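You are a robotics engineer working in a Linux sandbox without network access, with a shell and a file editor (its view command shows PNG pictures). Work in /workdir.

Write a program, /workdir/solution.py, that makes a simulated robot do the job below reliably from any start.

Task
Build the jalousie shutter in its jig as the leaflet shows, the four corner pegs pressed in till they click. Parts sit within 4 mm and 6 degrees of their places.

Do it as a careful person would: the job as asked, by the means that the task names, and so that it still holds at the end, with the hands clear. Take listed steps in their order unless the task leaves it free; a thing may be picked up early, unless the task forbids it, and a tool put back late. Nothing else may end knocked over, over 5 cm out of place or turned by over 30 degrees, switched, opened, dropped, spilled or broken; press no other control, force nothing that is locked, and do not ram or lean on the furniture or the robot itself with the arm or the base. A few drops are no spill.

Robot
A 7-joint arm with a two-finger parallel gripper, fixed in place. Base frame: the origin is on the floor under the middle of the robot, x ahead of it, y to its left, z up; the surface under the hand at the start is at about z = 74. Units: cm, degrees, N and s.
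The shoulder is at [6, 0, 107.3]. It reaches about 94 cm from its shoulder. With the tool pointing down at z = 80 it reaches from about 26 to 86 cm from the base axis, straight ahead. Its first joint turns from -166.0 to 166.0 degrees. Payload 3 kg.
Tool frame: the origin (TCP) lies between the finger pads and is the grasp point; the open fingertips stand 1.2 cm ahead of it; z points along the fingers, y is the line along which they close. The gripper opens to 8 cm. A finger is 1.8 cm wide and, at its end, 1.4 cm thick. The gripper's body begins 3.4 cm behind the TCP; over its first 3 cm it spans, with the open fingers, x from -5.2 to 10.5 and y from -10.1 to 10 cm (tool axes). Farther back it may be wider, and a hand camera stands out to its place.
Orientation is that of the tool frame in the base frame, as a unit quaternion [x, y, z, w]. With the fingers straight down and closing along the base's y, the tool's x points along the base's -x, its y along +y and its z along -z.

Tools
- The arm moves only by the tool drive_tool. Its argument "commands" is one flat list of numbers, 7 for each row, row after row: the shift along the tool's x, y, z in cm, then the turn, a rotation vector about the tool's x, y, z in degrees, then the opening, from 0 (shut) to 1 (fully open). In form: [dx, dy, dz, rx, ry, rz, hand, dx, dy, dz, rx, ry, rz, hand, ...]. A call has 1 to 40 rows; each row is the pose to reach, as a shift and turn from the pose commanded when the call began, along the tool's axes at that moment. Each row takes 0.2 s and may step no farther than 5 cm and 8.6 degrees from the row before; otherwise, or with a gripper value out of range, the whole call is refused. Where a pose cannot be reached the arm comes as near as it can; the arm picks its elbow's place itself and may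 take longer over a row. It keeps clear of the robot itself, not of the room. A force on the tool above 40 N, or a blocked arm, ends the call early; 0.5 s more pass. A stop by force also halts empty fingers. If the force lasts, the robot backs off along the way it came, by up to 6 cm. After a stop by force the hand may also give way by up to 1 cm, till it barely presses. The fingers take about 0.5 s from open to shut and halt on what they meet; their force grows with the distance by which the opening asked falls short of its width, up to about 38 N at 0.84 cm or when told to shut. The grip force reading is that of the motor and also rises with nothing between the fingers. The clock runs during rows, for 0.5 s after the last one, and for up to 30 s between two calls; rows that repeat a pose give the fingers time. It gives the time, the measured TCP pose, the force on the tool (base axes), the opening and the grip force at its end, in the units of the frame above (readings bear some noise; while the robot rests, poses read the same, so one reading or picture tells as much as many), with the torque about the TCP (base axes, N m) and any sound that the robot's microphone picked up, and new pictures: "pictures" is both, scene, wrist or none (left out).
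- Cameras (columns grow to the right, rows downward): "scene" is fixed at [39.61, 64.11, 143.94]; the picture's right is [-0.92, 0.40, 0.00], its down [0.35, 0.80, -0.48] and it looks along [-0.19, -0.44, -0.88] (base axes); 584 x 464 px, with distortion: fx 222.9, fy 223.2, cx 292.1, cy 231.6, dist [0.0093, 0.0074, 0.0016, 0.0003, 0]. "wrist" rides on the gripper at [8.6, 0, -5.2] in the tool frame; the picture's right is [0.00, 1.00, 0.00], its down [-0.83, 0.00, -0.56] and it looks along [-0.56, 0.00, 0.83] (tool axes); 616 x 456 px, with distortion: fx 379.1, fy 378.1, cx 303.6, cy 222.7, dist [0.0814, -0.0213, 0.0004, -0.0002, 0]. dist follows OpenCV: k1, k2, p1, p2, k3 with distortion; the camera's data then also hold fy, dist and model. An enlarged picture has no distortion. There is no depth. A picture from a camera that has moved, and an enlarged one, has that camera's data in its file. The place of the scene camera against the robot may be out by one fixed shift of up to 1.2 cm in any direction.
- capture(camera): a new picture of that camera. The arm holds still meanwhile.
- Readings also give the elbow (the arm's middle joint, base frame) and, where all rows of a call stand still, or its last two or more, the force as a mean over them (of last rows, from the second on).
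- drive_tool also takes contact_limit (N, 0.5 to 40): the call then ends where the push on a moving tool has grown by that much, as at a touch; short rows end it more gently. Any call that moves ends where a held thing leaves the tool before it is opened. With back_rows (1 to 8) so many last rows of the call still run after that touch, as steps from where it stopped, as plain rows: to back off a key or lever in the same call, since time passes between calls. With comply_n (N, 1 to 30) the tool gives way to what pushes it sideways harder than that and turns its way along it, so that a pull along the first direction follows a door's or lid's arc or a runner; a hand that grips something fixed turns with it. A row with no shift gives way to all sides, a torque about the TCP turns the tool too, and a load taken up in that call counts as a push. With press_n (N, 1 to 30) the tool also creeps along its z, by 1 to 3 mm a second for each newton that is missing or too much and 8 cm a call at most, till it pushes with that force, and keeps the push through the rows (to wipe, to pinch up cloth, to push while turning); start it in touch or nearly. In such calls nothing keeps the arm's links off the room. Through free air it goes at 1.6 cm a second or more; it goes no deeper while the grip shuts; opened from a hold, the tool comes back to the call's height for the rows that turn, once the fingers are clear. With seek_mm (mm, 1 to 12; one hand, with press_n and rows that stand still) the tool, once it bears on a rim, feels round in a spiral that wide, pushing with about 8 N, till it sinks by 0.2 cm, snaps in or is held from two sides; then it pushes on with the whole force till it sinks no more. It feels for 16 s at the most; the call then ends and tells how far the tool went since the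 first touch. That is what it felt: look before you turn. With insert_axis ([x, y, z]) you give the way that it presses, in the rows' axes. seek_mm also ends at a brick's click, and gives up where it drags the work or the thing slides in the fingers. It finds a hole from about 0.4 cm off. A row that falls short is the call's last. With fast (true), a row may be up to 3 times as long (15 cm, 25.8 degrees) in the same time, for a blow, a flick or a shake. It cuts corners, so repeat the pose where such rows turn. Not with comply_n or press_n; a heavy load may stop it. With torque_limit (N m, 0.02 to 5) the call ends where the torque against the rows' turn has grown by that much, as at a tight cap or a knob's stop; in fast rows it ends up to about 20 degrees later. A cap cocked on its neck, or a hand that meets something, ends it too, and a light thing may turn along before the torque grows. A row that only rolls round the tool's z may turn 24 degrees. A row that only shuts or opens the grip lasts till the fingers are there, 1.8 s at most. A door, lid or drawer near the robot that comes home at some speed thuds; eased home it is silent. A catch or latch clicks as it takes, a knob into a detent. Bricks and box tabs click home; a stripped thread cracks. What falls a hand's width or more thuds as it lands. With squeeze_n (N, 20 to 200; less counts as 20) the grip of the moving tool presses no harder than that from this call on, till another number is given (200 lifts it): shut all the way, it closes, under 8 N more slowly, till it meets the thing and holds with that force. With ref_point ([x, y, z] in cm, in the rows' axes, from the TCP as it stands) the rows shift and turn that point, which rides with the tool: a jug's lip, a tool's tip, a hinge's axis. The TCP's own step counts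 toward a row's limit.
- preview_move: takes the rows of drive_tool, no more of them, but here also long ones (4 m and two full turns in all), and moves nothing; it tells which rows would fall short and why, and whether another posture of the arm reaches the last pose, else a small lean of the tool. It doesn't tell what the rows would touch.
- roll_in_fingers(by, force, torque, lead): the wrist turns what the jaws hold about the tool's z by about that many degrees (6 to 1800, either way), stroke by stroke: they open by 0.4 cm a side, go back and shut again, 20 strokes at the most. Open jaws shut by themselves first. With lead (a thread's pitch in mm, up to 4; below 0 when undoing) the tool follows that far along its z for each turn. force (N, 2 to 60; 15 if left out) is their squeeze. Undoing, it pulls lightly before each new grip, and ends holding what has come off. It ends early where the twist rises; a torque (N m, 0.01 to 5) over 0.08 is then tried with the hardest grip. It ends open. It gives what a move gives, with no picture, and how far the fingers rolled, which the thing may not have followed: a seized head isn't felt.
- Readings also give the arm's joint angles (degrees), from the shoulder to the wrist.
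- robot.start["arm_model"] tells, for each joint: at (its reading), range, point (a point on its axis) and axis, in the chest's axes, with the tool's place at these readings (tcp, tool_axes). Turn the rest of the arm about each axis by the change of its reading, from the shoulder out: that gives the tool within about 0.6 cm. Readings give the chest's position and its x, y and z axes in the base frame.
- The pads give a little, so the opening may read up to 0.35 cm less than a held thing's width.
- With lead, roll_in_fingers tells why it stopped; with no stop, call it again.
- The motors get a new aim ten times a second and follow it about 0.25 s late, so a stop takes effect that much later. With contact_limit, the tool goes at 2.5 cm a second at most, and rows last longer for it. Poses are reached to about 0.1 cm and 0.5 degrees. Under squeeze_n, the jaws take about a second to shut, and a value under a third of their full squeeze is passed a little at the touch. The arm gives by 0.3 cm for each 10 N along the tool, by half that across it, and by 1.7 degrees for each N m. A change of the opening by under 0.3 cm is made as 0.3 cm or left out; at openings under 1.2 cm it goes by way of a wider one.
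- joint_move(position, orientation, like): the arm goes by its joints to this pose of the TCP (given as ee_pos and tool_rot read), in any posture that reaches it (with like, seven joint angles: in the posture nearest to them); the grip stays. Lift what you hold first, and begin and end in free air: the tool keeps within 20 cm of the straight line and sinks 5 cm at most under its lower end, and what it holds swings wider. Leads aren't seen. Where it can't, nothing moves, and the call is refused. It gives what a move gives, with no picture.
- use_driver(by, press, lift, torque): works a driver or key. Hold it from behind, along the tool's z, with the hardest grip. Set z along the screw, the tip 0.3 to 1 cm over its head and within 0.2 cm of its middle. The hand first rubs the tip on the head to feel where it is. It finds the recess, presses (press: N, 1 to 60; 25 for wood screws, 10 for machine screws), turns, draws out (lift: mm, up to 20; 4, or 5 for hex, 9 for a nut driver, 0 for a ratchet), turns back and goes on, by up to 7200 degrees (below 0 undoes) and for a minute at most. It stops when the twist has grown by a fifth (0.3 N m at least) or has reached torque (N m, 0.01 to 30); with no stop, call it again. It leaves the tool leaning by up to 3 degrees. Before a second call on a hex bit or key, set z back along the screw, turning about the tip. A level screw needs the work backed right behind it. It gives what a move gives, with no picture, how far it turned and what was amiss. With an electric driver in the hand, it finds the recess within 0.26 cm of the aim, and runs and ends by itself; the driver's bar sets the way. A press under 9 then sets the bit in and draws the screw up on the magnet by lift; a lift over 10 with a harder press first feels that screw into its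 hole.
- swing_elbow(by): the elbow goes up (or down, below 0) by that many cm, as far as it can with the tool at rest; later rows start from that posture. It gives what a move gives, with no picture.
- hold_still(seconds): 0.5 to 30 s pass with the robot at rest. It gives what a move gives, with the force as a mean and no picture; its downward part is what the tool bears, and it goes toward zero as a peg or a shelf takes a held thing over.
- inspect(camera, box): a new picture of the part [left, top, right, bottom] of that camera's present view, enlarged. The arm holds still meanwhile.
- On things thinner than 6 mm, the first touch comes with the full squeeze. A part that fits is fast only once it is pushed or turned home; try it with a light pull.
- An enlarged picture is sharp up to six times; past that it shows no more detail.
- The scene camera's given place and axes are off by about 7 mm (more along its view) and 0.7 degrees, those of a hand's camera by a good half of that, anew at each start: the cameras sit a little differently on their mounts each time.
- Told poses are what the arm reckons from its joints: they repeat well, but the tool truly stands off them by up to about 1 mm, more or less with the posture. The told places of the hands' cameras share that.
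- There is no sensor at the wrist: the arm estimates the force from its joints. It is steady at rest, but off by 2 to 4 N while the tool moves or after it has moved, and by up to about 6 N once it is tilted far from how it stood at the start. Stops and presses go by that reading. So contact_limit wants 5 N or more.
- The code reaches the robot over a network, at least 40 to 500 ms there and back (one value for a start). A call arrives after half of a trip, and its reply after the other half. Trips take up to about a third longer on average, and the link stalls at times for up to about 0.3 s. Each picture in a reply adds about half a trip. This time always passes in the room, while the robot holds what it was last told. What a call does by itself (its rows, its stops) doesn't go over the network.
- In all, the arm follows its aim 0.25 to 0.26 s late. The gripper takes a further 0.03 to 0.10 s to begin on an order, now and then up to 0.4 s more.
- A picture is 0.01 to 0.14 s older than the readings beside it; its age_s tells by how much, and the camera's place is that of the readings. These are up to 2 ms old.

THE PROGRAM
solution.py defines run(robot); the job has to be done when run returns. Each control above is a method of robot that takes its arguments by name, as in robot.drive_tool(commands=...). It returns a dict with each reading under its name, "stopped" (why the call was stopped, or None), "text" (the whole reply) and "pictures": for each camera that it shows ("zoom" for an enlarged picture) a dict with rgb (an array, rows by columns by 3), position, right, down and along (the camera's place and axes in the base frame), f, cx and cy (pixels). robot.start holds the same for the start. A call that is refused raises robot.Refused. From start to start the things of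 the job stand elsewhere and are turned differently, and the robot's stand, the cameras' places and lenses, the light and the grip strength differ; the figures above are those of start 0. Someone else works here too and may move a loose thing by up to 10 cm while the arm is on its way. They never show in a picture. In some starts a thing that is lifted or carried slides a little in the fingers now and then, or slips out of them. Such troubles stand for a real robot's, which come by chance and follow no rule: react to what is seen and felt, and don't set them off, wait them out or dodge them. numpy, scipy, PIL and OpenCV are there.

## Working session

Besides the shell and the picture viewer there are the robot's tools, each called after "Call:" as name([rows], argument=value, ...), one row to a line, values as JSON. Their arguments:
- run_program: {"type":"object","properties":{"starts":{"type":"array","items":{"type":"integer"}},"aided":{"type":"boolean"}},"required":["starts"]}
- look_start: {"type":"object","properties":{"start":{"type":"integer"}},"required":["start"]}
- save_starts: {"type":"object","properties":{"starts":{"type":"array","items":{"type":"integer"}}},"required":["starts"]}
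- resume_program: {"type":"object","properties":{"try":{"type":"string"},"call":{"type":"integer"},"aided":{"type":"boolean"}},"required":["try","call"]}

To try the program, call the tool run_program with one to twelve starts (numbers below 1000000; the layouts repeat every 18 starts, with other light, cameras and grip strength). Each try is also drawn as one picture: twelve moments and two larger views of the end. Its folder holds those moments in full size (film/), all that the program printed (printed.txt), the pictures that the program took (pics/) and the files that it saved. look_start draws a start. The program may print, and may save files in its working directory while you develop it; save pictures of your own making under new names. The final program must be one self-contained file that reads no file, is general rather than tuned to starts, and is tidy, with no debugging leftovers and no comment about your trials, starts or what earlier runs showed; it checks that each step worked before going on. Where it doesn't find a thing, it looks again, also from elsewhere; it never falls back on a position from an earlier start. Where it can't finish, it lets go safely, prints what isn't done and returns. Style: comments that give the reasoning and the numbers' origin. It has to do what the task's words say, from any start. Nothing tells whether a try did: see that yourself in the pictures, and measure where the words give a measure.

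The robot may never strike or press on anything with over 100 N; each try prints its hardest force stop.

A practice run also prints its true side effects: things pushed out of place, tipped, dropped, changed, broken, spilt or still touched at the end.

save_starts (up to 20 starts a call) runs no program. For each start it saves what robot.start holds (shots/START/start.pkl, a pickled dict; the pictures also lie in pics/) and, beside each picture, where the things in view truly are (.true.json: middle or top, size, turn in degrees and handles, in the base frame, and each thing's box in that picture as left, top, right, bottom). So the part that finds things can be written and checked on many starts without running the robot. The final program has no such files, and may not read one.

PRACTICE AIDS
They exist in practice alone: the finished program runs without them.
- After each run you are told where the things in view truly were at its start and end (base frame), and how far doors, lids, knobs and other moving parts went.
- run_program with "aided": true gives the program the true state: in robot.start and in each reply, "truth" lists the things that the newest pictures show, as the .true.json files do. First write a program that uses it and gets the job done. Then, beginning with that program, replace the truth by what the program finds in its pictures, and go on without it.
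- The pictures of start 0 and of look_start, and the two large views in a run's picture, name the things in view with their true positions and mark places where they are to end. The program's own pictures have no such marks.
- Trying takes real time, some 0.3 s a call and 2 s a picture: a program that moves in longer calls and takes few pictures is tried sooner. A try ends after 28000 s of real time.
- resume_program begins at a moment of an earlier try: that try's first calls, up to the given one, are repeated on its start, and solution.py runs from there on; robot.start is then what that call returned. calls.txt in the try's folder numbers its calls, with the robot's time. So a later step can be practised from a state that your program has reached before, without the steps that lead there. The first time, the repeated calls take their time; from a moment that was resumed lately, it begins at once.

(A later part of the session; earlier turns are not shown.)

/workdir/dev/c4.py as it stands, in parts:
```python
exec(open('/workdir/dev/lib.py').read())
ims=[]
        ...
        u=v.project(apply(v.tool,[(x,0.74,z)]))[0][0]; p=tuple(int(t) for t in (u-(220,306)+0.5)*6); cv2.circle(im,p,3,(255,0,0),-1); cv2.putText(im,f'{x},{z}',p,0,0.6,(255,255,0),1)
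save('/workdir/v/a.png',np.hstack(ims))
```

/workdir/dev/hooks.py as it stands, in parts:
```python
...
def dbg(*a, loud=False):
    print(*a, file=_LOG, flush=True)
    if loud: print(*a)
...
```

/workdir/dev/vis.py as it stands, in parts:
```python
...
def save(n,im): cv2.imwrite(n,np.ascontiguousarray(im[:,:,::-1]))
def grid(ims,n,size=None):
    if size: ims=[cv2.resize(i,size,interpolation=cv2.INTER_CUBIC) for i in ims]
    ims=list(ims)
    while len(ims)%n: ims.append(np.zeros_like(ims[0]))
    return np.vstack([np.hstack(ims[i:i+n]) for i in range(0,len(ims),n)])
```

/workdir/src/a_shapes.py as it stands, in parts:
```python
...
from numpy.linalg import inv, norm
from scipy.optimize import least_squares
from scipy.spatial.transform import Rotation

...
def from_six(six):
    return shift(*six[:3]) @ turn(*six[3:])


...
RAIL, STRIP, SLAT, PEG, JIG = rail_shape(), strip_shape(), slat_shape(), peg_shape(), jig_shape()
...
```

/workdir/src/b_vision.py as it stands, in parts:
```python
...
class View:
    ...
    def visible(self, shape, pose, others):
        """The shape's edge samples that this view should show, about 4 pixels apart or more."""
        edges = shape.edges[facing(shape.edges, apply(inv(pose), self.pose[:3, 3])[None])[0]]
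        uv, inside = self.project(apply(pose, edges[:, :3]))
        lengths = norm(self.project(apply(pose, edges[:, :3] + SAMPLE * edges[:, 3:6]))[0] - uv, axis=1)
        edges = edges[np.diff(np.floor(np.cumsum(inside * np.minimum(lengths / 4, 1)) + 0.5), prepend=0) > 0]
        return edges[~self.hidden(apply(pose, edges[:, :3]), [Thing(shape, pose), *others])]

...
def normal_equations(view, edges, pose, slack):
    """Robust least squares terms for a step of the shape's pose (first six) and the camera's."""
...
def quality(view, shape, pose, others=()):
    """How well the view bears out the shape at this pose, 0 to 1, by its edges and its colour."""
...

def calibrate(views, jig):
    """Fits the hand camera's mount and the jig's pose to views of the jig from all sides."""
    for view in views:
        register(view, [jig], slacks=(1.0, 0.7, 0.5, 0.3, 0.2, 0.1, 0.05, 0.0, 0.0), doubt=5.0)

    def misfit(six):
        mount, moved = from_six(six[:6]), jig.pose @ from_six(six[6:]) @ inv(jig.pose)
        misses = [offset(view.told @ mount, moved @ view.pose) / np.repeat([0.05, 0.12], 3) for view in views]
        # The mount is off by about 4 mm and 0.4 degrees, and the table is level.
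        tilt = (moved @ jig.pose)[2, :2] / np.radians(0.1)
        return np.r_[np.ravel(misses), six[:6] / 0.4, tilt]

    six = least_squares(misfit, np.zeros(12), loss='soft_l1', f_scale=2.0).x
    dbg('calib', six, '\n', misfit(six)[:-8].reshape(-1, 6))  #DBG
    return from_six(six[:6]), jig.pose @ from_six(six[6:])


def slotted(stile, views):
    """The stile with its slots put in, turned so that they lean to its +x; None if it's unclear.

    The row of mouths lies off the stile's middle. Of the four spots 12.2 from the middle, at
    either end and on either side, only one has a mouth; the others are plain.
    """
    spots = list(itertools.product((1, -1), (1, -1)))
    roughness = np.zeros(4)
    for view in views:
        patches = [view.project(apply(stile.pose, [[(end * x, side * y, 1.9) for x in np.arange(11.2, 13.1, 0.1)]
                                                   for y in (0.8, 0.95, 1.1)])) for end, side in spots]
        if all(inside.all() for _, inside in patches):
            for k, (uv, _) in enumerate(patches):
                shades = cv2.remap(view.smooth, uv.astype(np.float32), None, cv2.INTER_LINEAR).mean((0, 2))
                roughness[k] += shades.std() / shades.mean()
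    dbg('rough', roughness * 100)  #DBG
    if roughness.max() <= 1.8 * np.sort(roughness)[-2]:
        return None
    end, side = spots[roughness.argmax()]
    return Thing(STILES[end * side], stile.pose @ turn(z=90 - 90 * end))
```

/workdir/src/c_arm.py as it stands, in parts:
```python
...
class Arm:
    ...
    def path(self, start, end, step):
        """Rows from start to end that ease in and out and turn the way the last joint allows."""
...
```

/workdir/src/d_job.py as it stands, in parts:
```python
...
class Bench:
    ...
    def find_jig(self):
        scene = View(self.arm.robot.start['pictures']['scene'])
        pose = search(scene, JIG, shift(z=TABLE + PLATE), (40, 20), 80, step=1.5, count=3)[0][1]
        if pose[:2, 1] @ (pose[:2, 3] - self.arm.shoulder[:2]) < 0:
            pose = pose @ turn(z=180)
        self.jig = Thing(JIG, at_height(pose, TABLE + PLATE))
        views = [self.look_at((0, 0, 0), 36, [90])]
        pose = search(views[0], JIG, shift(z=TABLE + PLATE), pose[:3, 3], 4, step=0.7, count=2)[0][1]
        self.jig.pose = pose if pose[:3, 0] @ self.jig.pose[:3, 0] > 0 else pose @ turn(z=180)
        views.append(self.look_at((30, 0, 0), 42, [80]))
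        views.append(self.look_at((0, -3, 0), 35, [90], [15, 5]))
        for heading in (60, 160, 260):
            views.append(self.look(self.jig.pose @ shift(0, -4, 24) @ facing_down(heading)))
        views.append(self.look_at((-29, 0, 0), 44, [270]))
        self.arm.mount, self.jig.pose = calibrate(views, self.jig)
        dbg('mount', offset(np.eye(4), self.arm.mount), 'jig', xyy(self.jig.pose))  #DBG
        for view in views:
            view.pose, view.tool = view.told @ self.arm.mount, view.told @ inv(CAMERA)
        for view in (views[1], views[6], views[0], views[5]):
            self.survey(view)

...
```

```bash
cd /workdir; for s in 1 3 4; do echo "--- $s"; tail -32 runs/020_start$s/log.txt | sed 's/ j \[[^]]*\]//' | cut -c1-210; done
```

```text
--- 1
  t=174.2 [34.87 49.11 80.91] miss [ 0.01 -0.03 -0.04  0.01 -0.01  0.  ] F [-0.3, -0.5, -1.3] op 3.8 0.0 {}  
  t=177.0 [ 35.21  48.84 104.9 ] miss [-0.03 -0.01  0.03 -0.08 -0.09 -0.02] F [-0.6, -1.3, -1.0] op 7.98 0.1 {'pictures': 'wrist'}  
check stile [-0.08  0.04 -0.06 -0.   -0.07 -0.01] 0.97
  [ o026_check ]
=== step 3 stile 177.0
plan stile [ 180.      0.      0.      0.3  -144.66  -78.91]
  t=182.7 [16.73 72.44 82.03] miss [ 0.01 -0.    0.03 -0.11 -0.04  0.06] F [-0.7, 0.4, -1.3] op 3.8 0.1 {'pictures': 'wrist'}  
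track stile [-0.   -0.04 -0.01  0.   -0.01 -0.03] 1.0
  [ o027_close ]
  t=184.5 [16.75 72.38 81.44] miss [ 0.04 -0.02  0.04 -0.15  0.07 -0.06] F [0.5, -0.2, -0.8] op 3.8 0.0 {}  
  t=187.7 [16.75 72.36 77.02] miss [ 0.05 -0.03  0.   -0.15  0.07 -0.06] F [-0.4, -0.5, -0.2] op 3.8 0.1 {'contact_limit': 6.0}  
  t=188.9 [16.75 72.36 77.02] miss [ 0.04 -0.02  0.   -0.06 -0.06 -0.04] F [-0.5, -0.9, 0.4] op 2.77 22.7 {}  
  t=191.4 [16.81 72.47 84.2 ] miss [-0.07  0.   -0.   -0.15  0.07 -0.06] F [0.7, -0.4, -1.9] op 2.77 23.0 {'pictures': 'wrist'}  
tight [-0.   -0.01  0.    0.01 -0.   -0.05] 1.0
in hand stile [ 0.   -0.02  0.05  0.01  0.15  0.07] 1.0
  [ o028_held ]
  t=197.8 [51.3  48.62 84.28] miss [ 0.02 -0.05  0.13  0.25 -0.21 -0.18] F [-1.1, 0.8, -2.3] op 2.77 23.0 {'pictures': 'wrist'}  
tight [-0.   -0.   -0.    0.    0.   -0.02] 1.0
in hand stile [ 0.   -0.    0.    0.01  0.14 -0.01] 1.0
  [ o029_held ]
register [-0.01  0.   -0.01 -0.07 -0.06  0.05]
  [ o030_hover ]
  t=200.9 [46.96 60.84 82.27] miss [-0.02 -0.01  0.07 -0.09  0.04  0.16] F [-0.5, -0.5, -1.6] op 2.77 22.4 {}  
  t=204.7 [46.77 61.08 80.7 ] miss [ 0.02 -0.4   2.83 -0.09  0.13  0.2 ] F [-0.1, -1.9, -1.9] op 2.77 23.6 {'contact_limit': 20, 'pictures': 'wrist'} stopped in row 16: the force on the tool changed by as much 
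down [-0.01 -0.36  2.8   0.22  0.07  0.26] [0.12, 0.08, -0.03]
  [ o031_down ]
  t=205.9 [46.79 61.14 80.81] miss [ 0.03  0.06  0.11 -0.11  0.04 -0.  ] F [0.1, -1.7, -0.7] op 3.8 0.0 {}  
  t=207.3 [46.82 61.17 83.72] miss [ 0.02  0.08 -0.01 -0.07  0.03 -0.  ] F [-0.3, -0.2, -0.3] op 3.8 0.0 {}  
  t=209.7 [ 47.34  61.12 104.9 ] miss [0.04 0.05 0.05 0.01 0.01 0.01] F [0.1, -1.8, -0.5] op 7.98 0.0 {'pictures': 'wrist'}  
check stile [ 0.1   0.21 -0.01 -0.08  0.02  0.04] 0.22
  [ o032_check ]
MISHAP stile the stile is not in its place
--- 3
track stile [ 0.03  0.01  0.02  0.01 -0.02  0.  ] 0.96
track block [0.13 0.01 0.   0.05 0.   0.16] 0.62
search block [(0.94, [-9.5, -15.0, -1.0, 179.7])]
search rail [(1.0, [-16.1, 0.2, 0.9, 90.0]), (0.79, [9.2, -2.4, 0.9, 89.9]), (0.77, [-16.1, -1.4, 0.9, 90.0])]
  [ o015_survey ]
plan rail [ 0.    2.5   0.    0.3   5.38 -0.64]
  t=113.0 [43.79 45.3  82.23] miss [-0.09  0.03  0.09  0.26 -0.02 -0.28] F [0.6, -0.2, 2.2] op 4.39 0.0 {'pictures': 'wrist'}  
track rail [-0.08 -0.03  0.76  0.    0.34 -0.05] 0.87
  [ o016_close ]
  t=114.8 [43.79 45.35 81.53] miss [ 0.02 -0.04 -0.01 -0.23 -0.    0.02] F [0.0, 0.7, 1.5] op 4.39 0.2 {}  
  t=117.7 [43.79 45.31 77.97] miss [-0.01 -0.01  0.02 -0.23 -0.    0.02] F [0.6, -0.1, 1.2] op 4.39 0.1 {'contact_limit': 6.0}  
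  t=119.0 [43.81 45.3  77.99] miss [ 0.    0.01  0.04 -0.16 -0.   -0.09] F [0.5, -0.7, 2.8] op 3.38 26.8 {}  
  t=121.2 [43.8  45.31 84.36] miss [-0.   -0.    0.01  0.07 -0.13  0.02] F [0.4, 0.8, -1.1] op 3.38 27.3 {'pictures': 'wrist'}  
tight [ 0.05  0.01  0.    0.    0.01 -0.08] 0.1
in hand rail [  0.18  -0.01   0.43  -0.01 -11.5    0.01] 0.43
  [ o017_held ]
  t=123.8 [43.82 45.17 84.41] miss [-0.01  0.01 -0.02 -0.17 -0.11 -0.11] F [1.8, -0.6, 0.8] op 3.38 26.8 {'pictures': 'wrist'}  
tight [-0.01 -0.   -0.   -0.01 -0.   -0.  ] 0.43
in hand rail [ 0.03 -0.01 -0.16 -0.    1.05 -0.02] 0.46
  [ o018_held ]
register [-0.02 -0.04  0.04 -0.02 -0.01  0.06]
  [ o019_hover ]
  t=126.4 [49.44 43.01 84.18] miss [ 0.05 -0.06  0.02 -0.31 -0.06  0.12] F [2.1, 0.0, 0.2] op 3.38 27.2 {}  
  t=131.2 [49.78 43.22 80.65] miss [-0.05 -0.38  2.34 -0.13  0.25  0.14] F [1.9, -1.2, 1.1] op 3.38 27.1 {'contact_limit': 20, 'pictures': 'wrist'} stopped in row 19: the force on the tool changed by as much as
down [ 0.36  0.31  2.41 -0.04 -1.78  0.26] [-0.01, 0.04, -0.1]
  [ o020_down ]
  t=132.6 [49.7  43.12 80.62] miss [-0.12  0.01 -0.05 -0.01  0.    0.11] F [1.5, -0.3, -0.1] op 4.39 0.0 {}  
  t=134.1 [49.65 43.09 83.57] miss [-0.13 -0.   -0.1  -0.01  0.    0.07] F [1.2, 0.4, -0.3] op 4.39 0.0 {}  
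  t=136.3 [52.42 45.25 95.31] miss [-0.06  0.01 -0.04  0.37 -0.14 -0.25] F [1.3, 1.1, -0.1] op 7.99 0.1 {'pictures': 'wrist'}  
check rail [-0.   -0.07  0.05  0.03 -0.07  0.3 ] 0.13
  [ o021_check ]
MISHAP rail the rail is not in its place
--- 4
  t=112.3 [69.3  -5.39 95.13] miss [ 0.03  0.02 -0.07  0.06  0.03  0.  ] F [-0.3, 0.2, -2.4] op 7.99 0.1 {'swing': 1}  ['out of reach, approached as far as the arm can: row 1']
check rail [-0.07  0.02 -0.06  0.02  0.08  0.03] 0.98
  [ o016_check ]
=== step 2 stile 112.3
plan stile [ 180.      0.      0.      0.3  -151.12  -79.46]
  t=118.5 [69.89 28.9  84.98] miss [-0.01  0.03 -0.05  0.02 -0.24  0.08] F [1.1, -1.2, -1.2] op 3.84 0.0 {}  
  t=121.6 [70.   33.39 81.97] miss [-0.05 -0.01 -0.03  0.05  0.24 -0.09] F [1.6, -0.9, -0.7] op 3.84 0.0 {'pictures': 'wrist'}  
track stile [-0.    0.    0.05 -0.   -0.04 -0.  ] 1.0
  [ o017_close ]
  t=123.4 [69.94 33.38 81.47] miss [ 0.01 -0.02  0.07 -0.07 -0.07  0.03] F [0.6, -0.9, 0.6] op 3.84 0.0 {}  
  t=126.7 [69.93 33.36 77.03] miss [ 0.02 -0.04 -0.03 -0.07 -0.07  0.03] F [-0.6, 0.0, -2.1] op 3.84 0.0 {'contact_limit': 6.0}  
  t=128.0 [69.94 33.35 77.04] miss [ 0.   -0.04 -0.01 -0.05 -0.16  0.02] F [-1.7, -0.7, -1.6] op 2.79 23.9 {}  
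  t=130.4 [69.89 33.39 84.2 ] miss [ 0.06 -0.01 -0.    0.16  0.27  0.03] F [-0.9, 1.2, -3.6] op 2.79 24.2 {'pictures': 'wrist'}  
tight [-0.    0.03  0.   -0.02 -0.01  0.05] 0.99
in hand stile [-0.12  0.01 -0.14  0.   -4.14 -0.08] 0.85
  [ o018_held ]
  t=136.5 [65.44 -2.05 84.38] miss [ 0.01 -0.04  0.05  0.01 -0.04 -0.1 ] F [-0.8, -1.4, -3.6] op 2.79 23.7 {'pictures': 'wrist'}  
tight [ 0.    0.02 -0.    0.    0.   -0.02] 0.36
in hand stile [-0.24  0.02  0.2   0.    4.32  0.1 ] 0.86
  [ o019_held ]
register [-0.03 -0.01 -0.   -0.06 -0.04 -0.05]
  [ o020_hover ]
  t=139.6 [59.84  9.41 82.3 ] miss [ 0.08  0.02  0.04 -0.2  -0.06 -0.09] F [-1.2, -0.1, -2.3] op 2.79 23.8 {}  
  t=142.8 [59.81  9.93 80.85] miss [ 0.31  0.43  2.95 -0.37 -0.52 -0.15] F [-1.4, -1.0, 0.6] op 2.79 23.6 {'contact_limit': 20, 'pictures': 'wrist'} stopped in row 12: the force on the tool changed by as much a
down [-0.3   0.42  2.91  0.44 -3.3  -0.04] [0.12, 0.01, -0.06]
  [ o021_down ]
  t=144.2 [59.81  9.92 80.85] miss [-0.01 -0.   -0.   -0.08 -0.24  0.16] F [-1.3, -0.1, 0.2] op 3.81 0.7 {}  
  t=145.7 [59.83  9.94 83.81] miss [ 0.01  0.02 -0.04 -0.06 -0.17  0.11] F [0.3, -1.4, -2.5] op 3.77 0.1 {}  
  t=148.1 [ 59.52   9.62 104.86] miss [ 0.08  0.01  0.02  0.07 -0.35  0.08] F [-2.3, 1.0, -1.0] op 7.96 0.2 {'pictures': 'wrist'}  
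check stile [ 0.01 -0.11  0.03  0.04  0.08  0.23] 0.14
  [ o022_check ]
MISHAP stile the stile is not in its place
```

```bash
cd /workdir && cat > dev/g.py <<'EOF'
import sys,glob; sys.path.insert(0,'/workdir/dev')
from vis import *
# usage: g.py cols width RUN[:start]/id-or-glob ...   (RUN sticks)
n=int(sys.argv[1]); w=int(sys.argv[2]); ims=[]
for a in sys.argv[3:]:
    if '@' in a:
        r,a=a.split('@'); r,_,s=r.partition(':'); d=glob.glob(f'/workdir/runs/{r}_start{s or "*"}')[0]
    fs=sorted(glob.glob(f'{d}/o{int(a):03d}_*.jpg')) if a.isdigit() else sorted(glob.glob(f'{d}/{a}'))
    for f in fs:
        im=cv2.resize(cv2.imread(f)[:,:,::-1],(w,w*456//616),interpolation=cv2.INTER_AREA)
        cv2.putText(im,d.split('/')[-1]+' '+f.split('/')[-1],(4,14),0,0.45,(255,255,0),1); ims.append(im)
save('/workdir/v/a.png',grid(ims,n))
EOF
python3 dev/g.py 3 600 020:1@30 31 32 020:4@18 20 21 020:3@16 17 20
```

```text
(no output)
```

View /workdir/v/a.png

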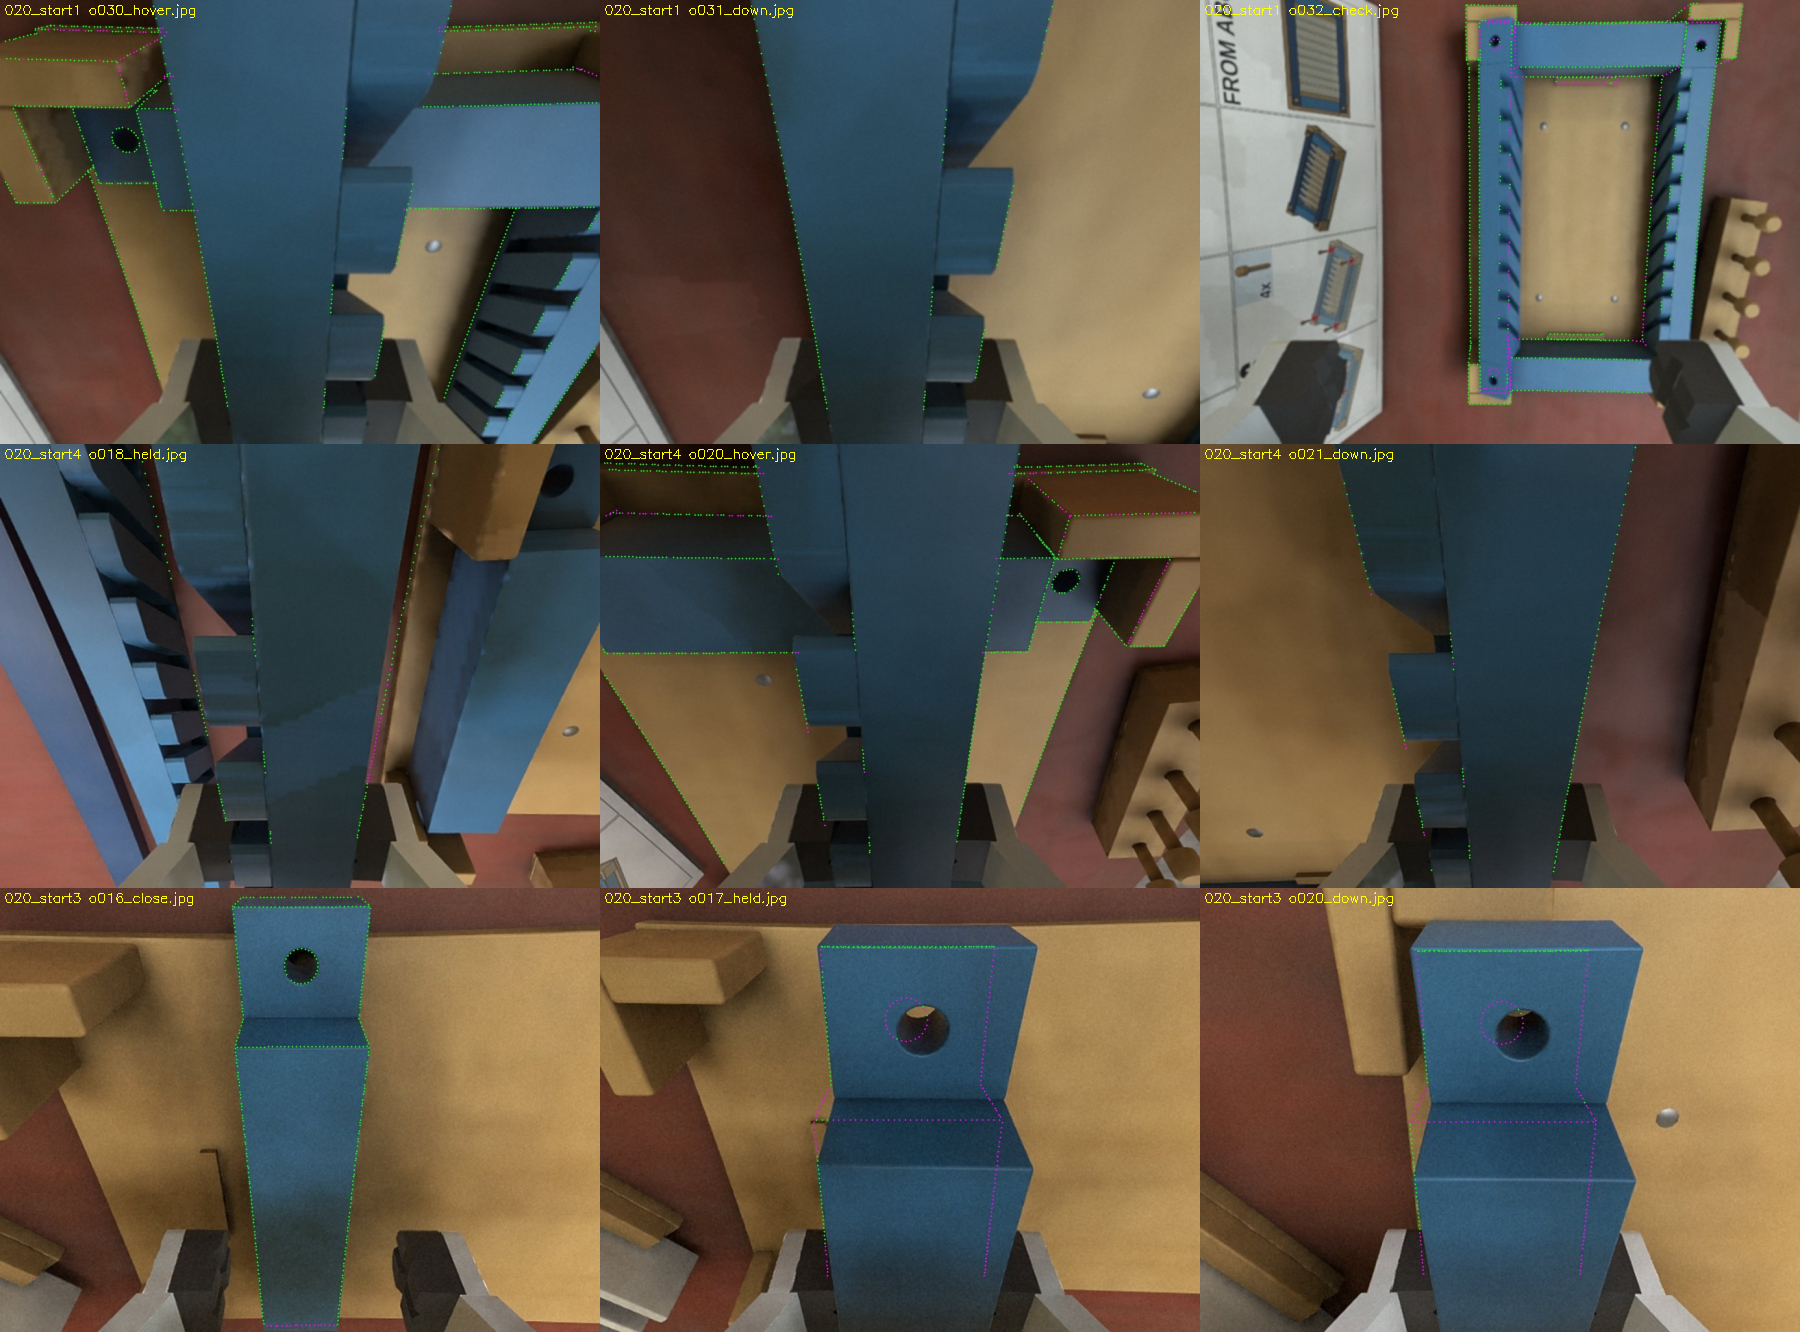

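```bash
cd /workdir && for s in 1 2 3 4; do echo "--- $s"; grep -A8 "^calib" runs/020_start$s/log.txt | cut -c1-200; grep "^tight\|^in hand" runs/020_start$s/log.txt | head -8; done; grep -n "slipped\|left the tool" runs/020_start*/log.txt | sed 's/ j \[[^]]*\]//' | cut -c1-260;  tail -32 runs/020_start2/log.txt | sed 's/ j \[[^]]*\]//' | cut -c1-210
```

```text
--- 1
calib [-0.04  0.06  0.4   0.17  0.09 -0.11  0.   -0.01 -0.34  0.03  0.02  0.12] 
 [[ 0.07  0.32 -0.91  0.53 -0.22 -0.04]
 [ 0.17 -0.15  0.48 -0.17 -0.25 -0.03]
 [-1.01 -1.36 -0.15 -0.48  0.46  0.12]
 [-0.21  0.28  0.22  0.14  0.25 -0.22]
 [ 0.59  0.91  0.79  0.67 -0.15 -0.16]
 [-0.87  0.88 -0.56  0.31  0.42  0.09]
 [ 1.29 -1.05  0.2  -0.91 -0.46  0.15]]
mount [-0.04  0.06  0.4   0.17  0.09 -0.11] jig [ 41.    55.25  75.   -44.89]
tight [ 0.01  0.02 -0.01  0.02 -0.02 -0.14] 1.0
in hand rail [ 0.01  0.02 -0.07  0.08  0.07 -0.18] 1.0
tight [-0.01 -0.   -0.    0.01 -0.01 -0.01] 1.0
in hand rail [-0.01 -0.   -0.    0.   -0.06 -0.01] 1.0
tight [ 0.01  0.02 -0.   -0.01 -0.02 -0.09] 1.0
in hand rail [ 0.01  0.02 -0.03 -0.01  0.06 -0.1 ] 1.0
tight [-0.    0.   -0.   -0.01 -0.01  0.02] 1.0
in hand rail [ 0.    0.   -0.03 -0.01  0.11  0.02] 1.0
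--- 2
calib [ 0.02  0.25 -0.04 -0.05  0.27 -0.12 -0.26  0.25  0.1   0.1  -0.01  0.03] 
 [[ 1.1   0.34 -0.33  0.35 -0.15  1.18]
 [-0.2   0.54  0.18  0.24  0.78 -0.04]
 [-1.41 -1.28 -0.11 -0.16  0.32  0.29]
 [-0.59  0.32  0.36  0.51  0.71  0.01]
 [ 1.8   0.57 -0.27 -0.02 -0.84 -0.61]
 [-0.01  1.25 -0.93  0.38 -0.4  -0.75]
 [-0.38 -2.79  1.16 -1.68 -0.21 -0.08]]
mount [ 0.02  0.25 -0.04 -0.05  0.27 -0.12] jig [ 41.14  55.21  74.93 -45.  ]
tight [ 0.04 -0.03  0.   -0.04  0.01  0.12] 0.75
in hand rail [ 0.03 -0.03  0.04 -0.03  0.46  0.14] 0.83
tight [-0.01  0.   -0.    0.02 -0.01 -0.02] 1.0
in hand rail [-0.01  0.    0.02  0.02 -0.18 -0.01] 1.0
tight [ 0.06 -0.04  0.   -0.01  0.02  0.04] 0.91
in hand rail [ 0.06 -0.03  0.02 -0.05  0.38  0.08] 1.0
tight [-0.    0.01 -0.   -0.02 -0.01  0.04] 1.0
in hand rail [ 0.    0.01 -0.01 -0.02  0.15  0.03] 1.0
--- 3
calib [-0.22 -0.17 -0.01 -0.39 -0.06 -0.02  0.31 -0.01  0.04  0.    0.01 -0.01] 
 [[ 0.68 -2.11 -0.23 -0.29 -0.84  0.01]
 [-2.9   0.69  1.56  2.46  1.1   0.19]
 [ 1.09  0.93  0.12 -0.33 -0.92 -0.6 ]
 [-2.   -1.68 -0.79 -0.76 -0.45 -0.42]
 [ 0.14  4.73  2.42  0.3  -1.07 -0.56]
 [-0.79 -2.13 -5.6  -2.91  4.34  0.54]
 [14.8   0.89 -0.05  0.95  0.17  0.83]]
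mount [-0.22 -0.17 -0.01 -0.39 -0.06 -0.02] jig [ 40.8   55.31  75.14 -45.12]
tight [ 0.02  0.04  0.    0.02  0.01 -0.09] 0.07
in hand rail [-0.35  0.03  0.27  0.04  0.87 -0.08] 0.48
tight [-0.02  0.02 -0.    0.06 -0.   -0.07] 0.39
in hand rail [ 0.35  0.15 -0.23 -0.01 -0.96 -0.16] 1.0
tight [-0.01  0.17 -0.   -0.   -0.   -0.24] 0.94
in hand rail [-0.05  0.09  0.13  0.08  0.54 -0.24] 0.42
tight [ 0.05  0.01  0.    0.    0.01 -0.08] 0.1
in hand rail [  0.18  -0.01   0.43  -0.01 -11.5    0.01] 0.43
--- 4
calib [ 0.05 -0.19 -0.33 -0.06  0.05  0.19 -0.12 -0.22  0.33 -0.06  0.03 -0.19] 
 [[ 0.35 -0.38 -0.71 -0.11  0.06  0.08]
 [-0.46  0.99  0.67  0.14  0.52  0.04]
 [-0.61 -0.16 -0.68 -0.36  0.02 -0.09]
 [-0.25  0.12 -0.25 -0.22  0.46  0.2 ]
 [ 1.19  0.41  0.68  0.02 -1.29 -0.27]
 [ 0.42  0.11 -0.65  0.49 -0.12 -0.2 ]
 [-0.5  -1.22  0.88  0.02  0.2   0.38]]
mount [ 0.05 -0.19 -0.33 -0.06  0.05  0.19] jig [ 68.08   9.95  75.   -89.98]
tight [ 0.06 -0.03  0.01  0.08  0.02 -0.15] 1.0
in hand rail [ 0.06 -0.03 -0.    0.09  0.29 -0.16] 1.0
tight [-0.   -0.01 -0.01  0.02 -0.02  0.  ] 1.0
in hand rail [ 0.   -0.01 -0.01  0.04 -0.13 -0.01] 1.0
tight [ 0.07 -0.03  0.    0.03  0.01 -0.02] 0.67
in hand rail [ 0.04 -0.03  0.08 -0.05  0.39  0.05] 1.0
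tight [-0.   -0.   -0.   -0.01 -0.02  0.01] 0.99
in hand rail [-0.   -0.    0.03 -0.01 -0.33  0.01] 1.0
runs/020_start1/log.txt:46:  t=53.1 [60.2  25.26 84.14] miss [-0.04 -0.04 -0.06 -0.02  0.12  0.17] F [-0.1, 0.1, -0.9] op 0.11 0.0 {'pictures': 'wrist'} stopped in row 9: the held thing left the tool; the commanded pose is now the measured one ['stopped in row
runs/020_start1/log.txt:47:mishap a part slipped out of the fingers
runs/020_start2/log.txt:102:  t=128.1 [22.02 66.89 84.09] miss [ 0.04 -0.04 -0.04  0.27  0.01 -0.08] F [-1.7, 0.5, -0.3] op 0.0 22.1 {'pictures': 'wrist'} stopped in row 9: the held thing left the tool; the commanded pose is now the measured one ['stopped in r
runs/020_start2/log.txt:103:mishap a part slipped out of the fingers
runs/020_start3/log.txt:86:  t=103.7 [43.88 45.1  84.18] miss [-0.02 -0.01  0.    0.32  0.07 -0.09] F [2.2, 0.4, 1.3] op 0.0 21.0 {'pictures': 'wrist'} stopped in row 24: the held thing left the tool; the commanded pose is now the measured one ['stopped in row
  [ o145_pegzoom ]
in hand peg [-0.13 -0.02 -0.    0.01  0.    0.  ] 0.85
  [ o146_held ]
  t=686.0 [45.95 38.41 84.94] miss [-0.    0.    0.02 -0.17  0.07 -0.23] F [-0.1, 0.1, 0.7] op 0.74 30.9 {'pictures': 'wrist'}  
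tight [-0.03 -0.   -0.    0.01 -0.    0.  ] 1.0
zoom {'position': array([39.86, 32.36, 90.23]), 'right': array([-0.7 ,  0.71, -0.01]), 'down': array([0.58, 0.58, 0.57]), 'along': array([ 0.41,  0.4 , -0.82]), 'f': 917.5, 'cx': 317.4, 'cy': -85.9, 'age_s': 0.
  [ o147_pegzoom ]
in hand peg [-0.03 -0.   -0.    0.01 -0.    0.  ] 1.0
  [ o148_held ]
register [ 0.06  0.06 -0.05  0.08 -0.24 -0.04]
  [ o149_hover ]
  t=688.2 [45.97 38.41 83.75] miss [ 0.01 -0.03 -0.01  0.11 -0.31  0.07] F [1.0, 0.7, -0.5] op 0.74 31.2 {}  
  t=689.6 [46.   38.44 83.66] miss [ 0.05 -0.04  2.45  0.07 -0.2   0.18] F [-0.5, 0.0, 3.4] op 0.74 31.3 {'contact_limit': 10} stopped in row 4: the force on the tool changed by as much as was asked; the comman
peg 2.45 [-0.5, 0.0, 3.4]
  [ o150_in ]
  t=691.2 [45.99 38.44 83.66] miss [-0.01 -0.01 -0.    0.    0.   -0.11] F [0.4, 1.2, -0.1] op 2.63 0.0 {}  
  t=693.1 [45.98 38.34 88.09] miss [-0.08  0.06 -0.07  0.    0.   -0.07] F [0.2, 1.2, 0.4] op 2.63 0.2 {'pictures': 'wrist'}  ['heard: thud']
standing [-0.   0.   1.3 -0.   0.   0. ] 0.031914893617021274
  [ o151_peg ]
  t=694.6 [45.98 38.34 88.08] miss [-0.06  0.04 -0.06  0.    0.   -0.05] F [0.2, 1.2, 0.2] op 0.0 22.5 {}  
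  t=698.7 [45.91 38.28 82.27] miss [ 0.03 -0.02  0.01  0.04 -0.1  -0.04] F [-0.7, 1.3, 0.7] op 0.0 22.3 {'contact_limit': 6}  
touch 0.012677732184925234 [-0.7, 1.3, 0.7]
  t=701.3 [45.93 38.32 80.94] miss [ 0.06 -0.02 -1.32 -0.02  0.04  0.19] F [-3.8, -2.3, 22.5] op 0.0 22.8 {'press_n': 22}  
press 22 [-0.07  0.03  1.32  0.   -0.01 -0.18] [-3.8, -2.3, 22.5] False
  t=704.0 [45.96 38.35 80.94] miss [ 0.04  0.    0.    0.04 -0.11  0.15] F [-4.3, -3.0, 24.6] op 0.0 22.5 {'press_n': 26}  
press 26 [-0.12  0.02  1.32 -0.04  0.1  -0.33] [-4.3, -3.0, 24.6] False
  t=706.6 [45.98 38.36 80.94] miss [ 0.05  0.01 -0.   -0.01  0.03  0.11] F [-6.0, -4.3, 29.5] op 0.0 22.3 {'press_n': 30}  
press 30 [-0.14  0.02  1.32  0.   -0.   -0.33] [-6.0, -4.3, 29.5] False
  t=708.1 [45.9  38.25 82.7 ] miss [-0.14  0.03 -1.24  0.17  0.19 -0.15] F [-0.4, 0.5, 0.5] op 0.0 22.9 {}  
  t=709.9 [43.63 36.03 87.41] miss [ 0.02  0.   -0.05 -0.19 -0.11 -0.02] F [0.3, 0.5, 0.4] op 7.99 0.0 {'pictures': 'wrist'}  
peg check [ 0.    0.    0.25 -0.    0.    0.  ] 0.05608974358974359
  [ o152_peg ]
```

```bash
cd /workdir && python3 dev/g.py 3 600 020:2@144 145 147 149 150 135 020:3@1 2 4; ls runs/020_start3/pics | head -20; ls runs/020_start3/*.jpg | xargs -n1 basename | tr '\n' ' '
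```

```text
000_scene.json
000_scene.png
000_wrist.json
000_wrist.png
001_wrist.json
001_wrist.png
002_wrist.json
002_wrist.png
004_wrist.json
004_wrist.png
005_wrist.json
005_wrist.png
007_wrist.json
007_wrist.png
010_wrist.json
010_wrist.png
013_wrist.json
013_wrist.png
014_wrist.json
014_wrist.png
o001_survey.jpg o002_survey.jpg o003_survey.jpg o004_survey.jpg o005_close.jpg o006_survey.jpg o007_close.jpg o008_held.jpg o009_held.jpg o010_hover.jpg o011_down.jpg o012_check.jpg o013_close.jpg o014_held.jpg o015_survey.jpg o016_close.jpg o017_held.jpg o018_held.jpg o019_hover.jpg o020_down.jpg o021_check.jpg 
```

View /workdir/v/a.png

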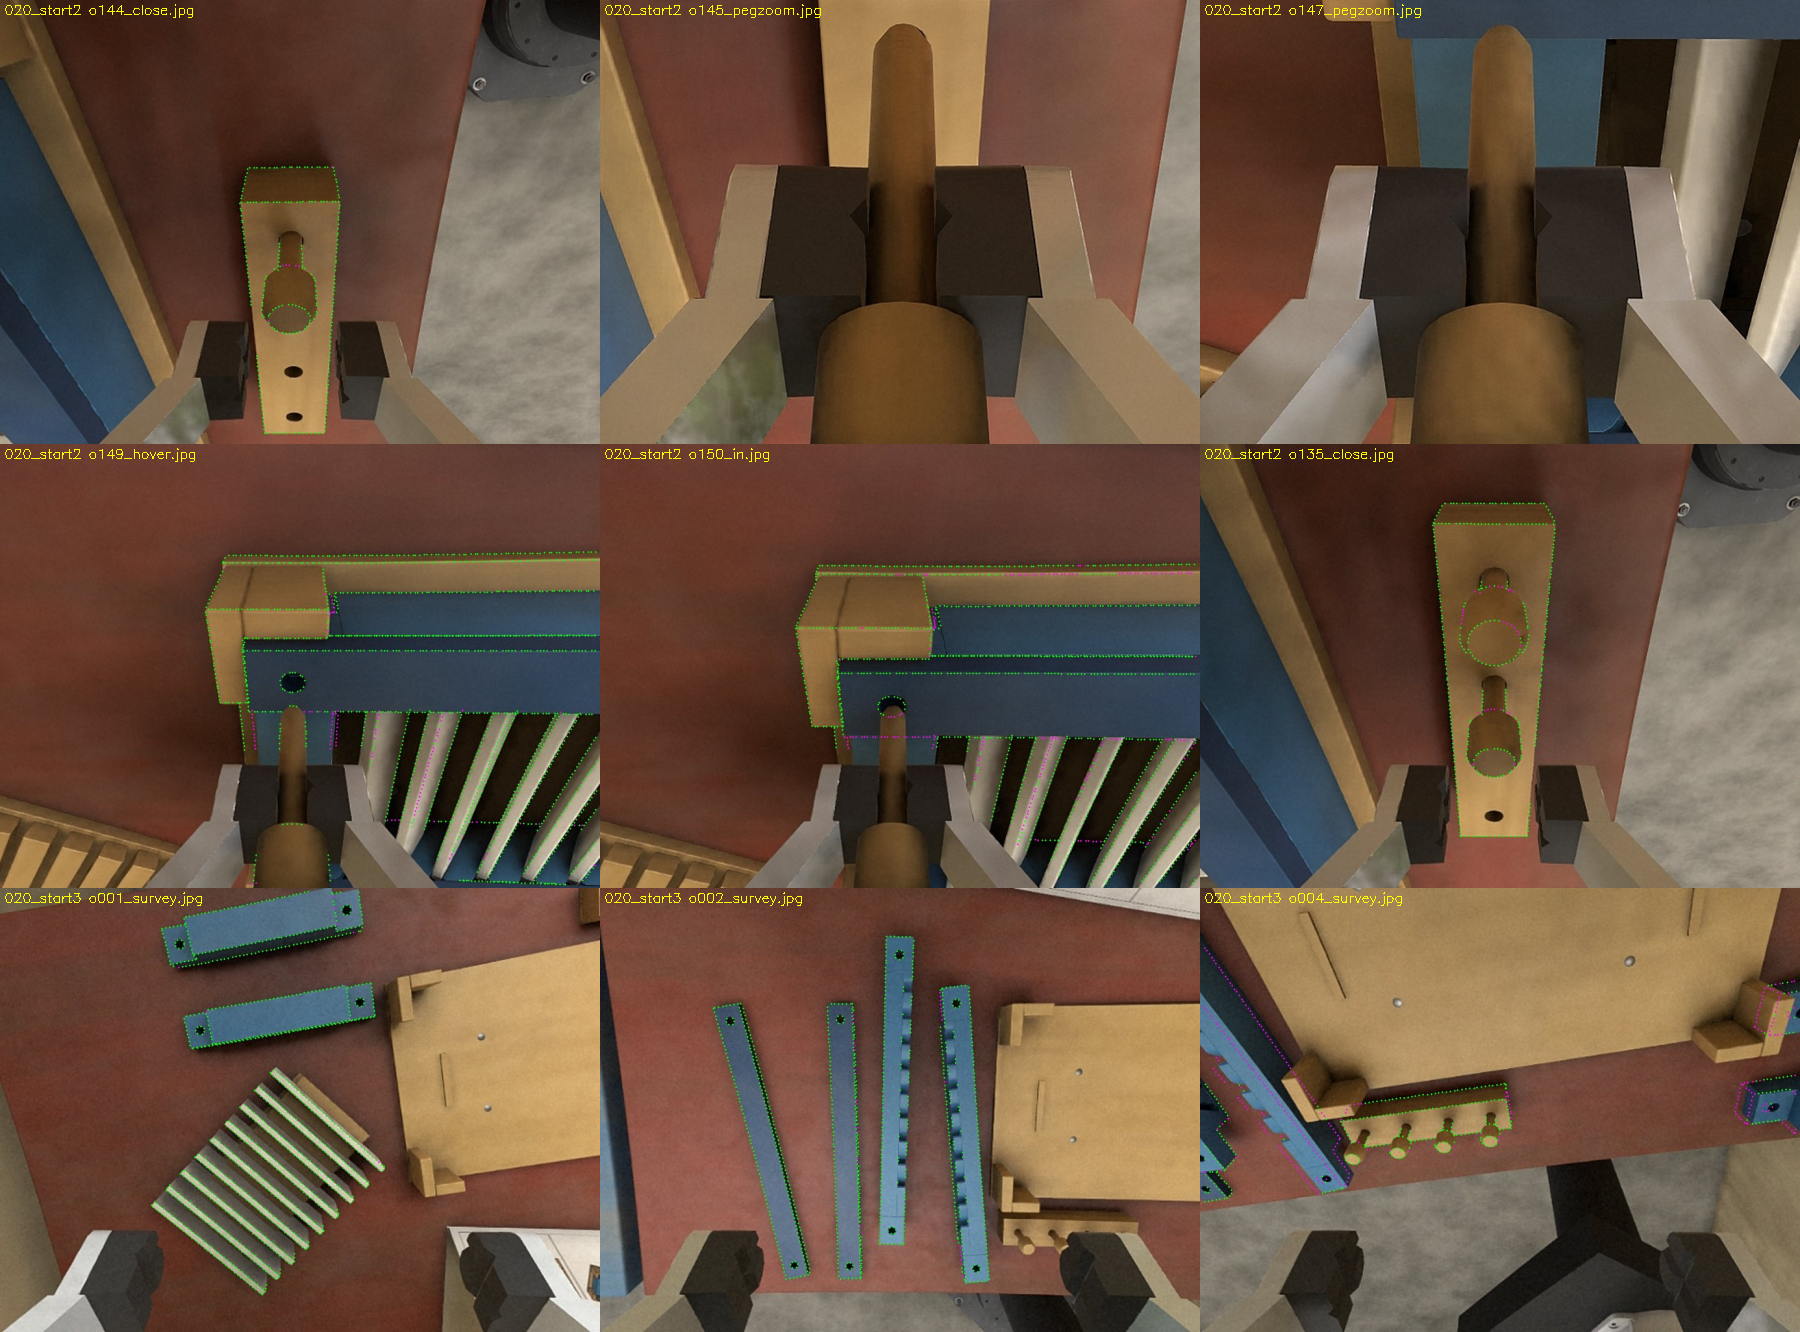

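```bash
cd /workdir
python3 - <<'EOF'
p='/workdir/src/b_vision.py'; s=open(p).read()
a=s.index("def calibrate(views, jig):"); b=s.index("def slotted(")
s=s[:a]+'''def calibrate(views, pose):
    """Fits the hand camera's mount and the jig's pose to views of the jig from all sides.

    The unknowns are the jig's step (the table is level), the mount (off by about 4 mm and 0.4
    degrees, as given) and the arm's own small error in each view.
    """
    stiffness = 1 / np.r_[1, 1, 1, 0.1, 0.1, 2, [0.4] * 6, np.tile(np.repeat([0.05, 0.1], 3), len(views))] ** 2
    state, blocks = np.zeros(len(stiffness)), np.eye(len(stiffness)).reshape(-1, 6, len(stiffness))
    for slack in (1.0, 0.8, 0.6, 0.45, 0.3, 0.2, 0.15, 0.1, 0.05, 0.0, 0.0):
        matrix, vector, jig = np.diag(stiffness), -stiffness * state, pose @ from_six(state[:6])
        for view, own in zip(views, blocks[2:]):
            picked = np.vstack([blocks[0], blocks[1] + own])
            view.pose = view.told @ from_six(picked[6:] @ state)
            edges = view.visible(JIG, jig, ())
            if len(edges):
                terms = normal_equations(view, edges, jig, slack)
                matrix, vector = matrix + picked.T @ terms[0] @ picked, vector + picked.T @ terms[1]
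        state += np.linalg.solve(matrix, vector)
    dbg('calib', state[:12], abs(state[12:]).reshape(-1, 6).max(0), [round(quality(v, JIG, jig), 2) for v in views])  #DBG
    return from_six(state[6:12]), pose @ from_six(state[:6])


'''+s[b:]
open(p,'w').write(s)
p='/workdir/src/d_job.py'; s=open(p).read()
s=s.replace("calibrate(views, self.jig)","calibrate(views, self.jig.pose)")
open(p,'w').write(s)
p='/workdir/src/a_shapes.py'; s=open(p).read()
s=s.replace("from scipy.optimize import least_squares\n","")
open(p,'w').write(s)
EOF
cat dev/vis.py | head -34; cat runs/020_start3/pics/001_wrist.json; head -30 runs/020_start3/calls.txt | tr '\n' ';'; head -16 runs/020_start3/log.txt | cut -c1-150
```

```text
import numpy as np, cv2, json, pickle, glob
def load(path):
    p=json.load(open(path.replace('.png','.json')))
    p={k:(np.array(v,float) if isinstance(v,list) else v) for k,v in p.items()}
    p['rgb']=cv2.imread(path)[:,:,::-1].copy()
    return p
def proj(p,X):
    X=np.asarray(X,float); d=X-p['position']
    z=d@p['along']; x=d@p['right']/z; y=d@p['down']/z
    if 'dist' in p:
        k1,k2,p1,p2,k3=p['dist']; r2=x*x+y*y; g=1+k1*r2+k2*r2*r2+k3*r2**3
        x,y=x*g+2*p1*x*y+p2*(r2+2*x*x), y*g+p1*(r2+2*y*y)+2*p2*x*y
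    return np.stack([p['cx']+p['f']*x,p['cy']+p.get('fy',p['f'])*y],-1)
def ray(p,uv):
    uv=np.asarray(uv,float)
    K=np.array([[p['f'],0,p['cx']],[0,p.get('fy',p['f']),p['cy']],[0,0,1]])
    n=cv2.undistortPoints(uv.reshape(-1,1,2),K,np.array(p.get('dist',np.zeros(5)),float)).reshape(uv.shape)
    return n[...,:1]*p['right']+n[...,1:]*p['down']+p['along']
def hit(p,uv,z):
    d=ray(p,uv); t=(z-p['position'][2])/d[...,2]
    return p['position']+t[...,None]*d
def ortho(p,c,yaw,w,h,z,s):
    a=np.radians(yaw); ex=np.array([np.cos(a),np.sin(a),0]); ey=np.array([-np.sin(a),np.cos(a),0])
    u=(np.arange(int(w*s))-w*s/2)/s; v=-(np.arange(int(h*s))-h*s/2)/s
    X=np.array([c[0],c[1],z])+u[None,:,None]*ex+v[:,None,None]*ey
    m=proj(p,X).astype(np.float32)
    return cv2.remap(p['rgb'],m[...,0],m[...,1],cv2.INTER_CUBIC)
def save(n,im): cv2.imwrite(n,np.ascontiguousarray(im[:,:,::-1]))
def grid(ims,n,size=None):
    if size: ims=[cv2.resize(i,size,interpolation=cv2.INTER_CUBIC) for i in ims]
    ims=list(ims)
    while len(ims)%n: ims.append(np.zeros_like(ims[0]))
    return np.vstack([np.hstack(ims[i:i+n]) for i in range(0,len(ims),n)])
{"position": [34.43, 51.25, 110.68], "right": [-0.698, 0.7161, -0.0006], "down": [0.7067, 0.689, 0.1605], "along": [0.1153, 0.1116, -0.9871], "f": 379.1, "cx": 303.6, "cy": 222.7, "fy": 378.1, "dist": [0.0814, -0.0213, 0.0004, -0.0002, 0], "model": "radial", "age_s": 0.054}1 3.2 s drive_tool;2 6.8 s drive_tool;3 10.6 s drive_tool;4 13.0 s drive_tool;5 17.8 s drive_tool;6 18.9 s swing_elbow;7 23.6 s drive_tool;8 25.2 s swing_elbow;9 28.4 s drive_tool;10 41.8 s drive_tool;11 46.9 s drive_tool;12 53.0 s drive_tool;13 54.9 s drive_tool;14 58.2 s drive_tool;15 59.4 s drive_tool;16 61.9 s drive_tool;17 68.3 s drive_tool;18 70.9 s drive_tool;19 77.8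 s drive_tool;20 79.2 s drive_tool;21 80.8 s drive_tool;22 83.1 s drive_tool;23 89.2 s drive_tool;24 91.1 s drive_tool;25 94.4 s drive_tool;26 95.6 s drive_tool;27 98.1 s drive_tool;28 103.7 s drive_tool;29 106.7 s drive_tool;30 107.8 s swing_elbow;  t=3.2 [ 38.58  55.3  102.15] miss [-0.03 -0.03 -0.04 -0.04  0.02 -0.06] F [2.2, -1.2, 2.4] op 7.99 0.1 j [52 37  8 70  2 97 15] {'pictures': 'wrist'
  t=6.8 [ 60.77  33.6  108.23] miss [ 0.01 -0.01  0.05 -0.02  0.16 -0.21] F [1.0, -0.6, 1.2] op 7.99 0.0 j [ 32  38   0  60  -1 108  -3] {'pictures': 
  t=10.6 [26.47 41.43 95.17] miss [-0.03  0.03  0.09  0.36 -0.18  0.12] F [2.2, -0.5, 1.1] op 7.99 0.0 j [ 45  -8  20 153  -5  21  24] {'pictures': 'w
  t=13.0 [37.74 52.73 99.05] miss [-0.02 -0.02 -0.04  0.1   0.14  0.17] F [0.4, 0.6, -0.2] op 7.99 0.1 j [ 47  16  13 110  -4  54  47] {'pictures': 'w
  t=17.8 [37.79 52.68 99.11] miss [-0.05  0.01  0.02 -0.07 -0.09 -0.14] F [1.4, 0.8, 1.3] op 7.99 0.2 j [ 35  18  26 109  -9  55 -50] {'pictures': 'wr
  t=18.9 [37.78 52.69 99.12] miss [-0.02  0.    0.02 -0.05 -0.07 -0.1 ] F [1.4, 0.7, 1.3] op 7.99 0.0 j [ 35  18  26 109  -9  55 -50] {'swing': 1}  ['
  t=23.6 [37.76 52.72 99.09] miss [ 0.    0.   -0.   -0.11 -0.04  0.13] F [1.0, -0.1, 1.3] op 7.99 0.1 j [  22   21   40  109  -16   56 -146] {'pictur
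  t=25.2 [37.76 52.76 99.1 ] miss [-0.02  0.03  0.01 -0.08 -0.03  0.09] F [1.1, 0.0, 1.4] op 7.99 0.0 j [  41   17   19  109   -7   55 -152] {'swing':
  t=28.4 [ 21.22  77.18 110.07] miss [ 0.06  0.   -0.07 -0.17 -0.06  0.11] F [0.4, -0.2, 0.4] op 7.99 0.0 j [  69   34   18   73  -30   57 -130] {'pic
calib [-0.22 -0.17 -0.01 -0.39 -0.06 -0.02  0.31 -0.01  0.04  0.    0.01 -0.01] 
 [[ 0.68 -2.11 -0.23 -0.29 -0.84  0.01]
 [-2.9   0.69  1.56  2.46  1.1   0.19]
 [ 1.09  0.93  0.12 -0.33 -0.92 -0.6 ]
 [-2.   -1.68 -0.79 -0.76 -0.45 -0.42]
 [ 0.14  4.73  2.42  0.3  -1.07 -0.56]
 [-0.79 -2.13 -5.6  -2.91  4.34  0.54]
```

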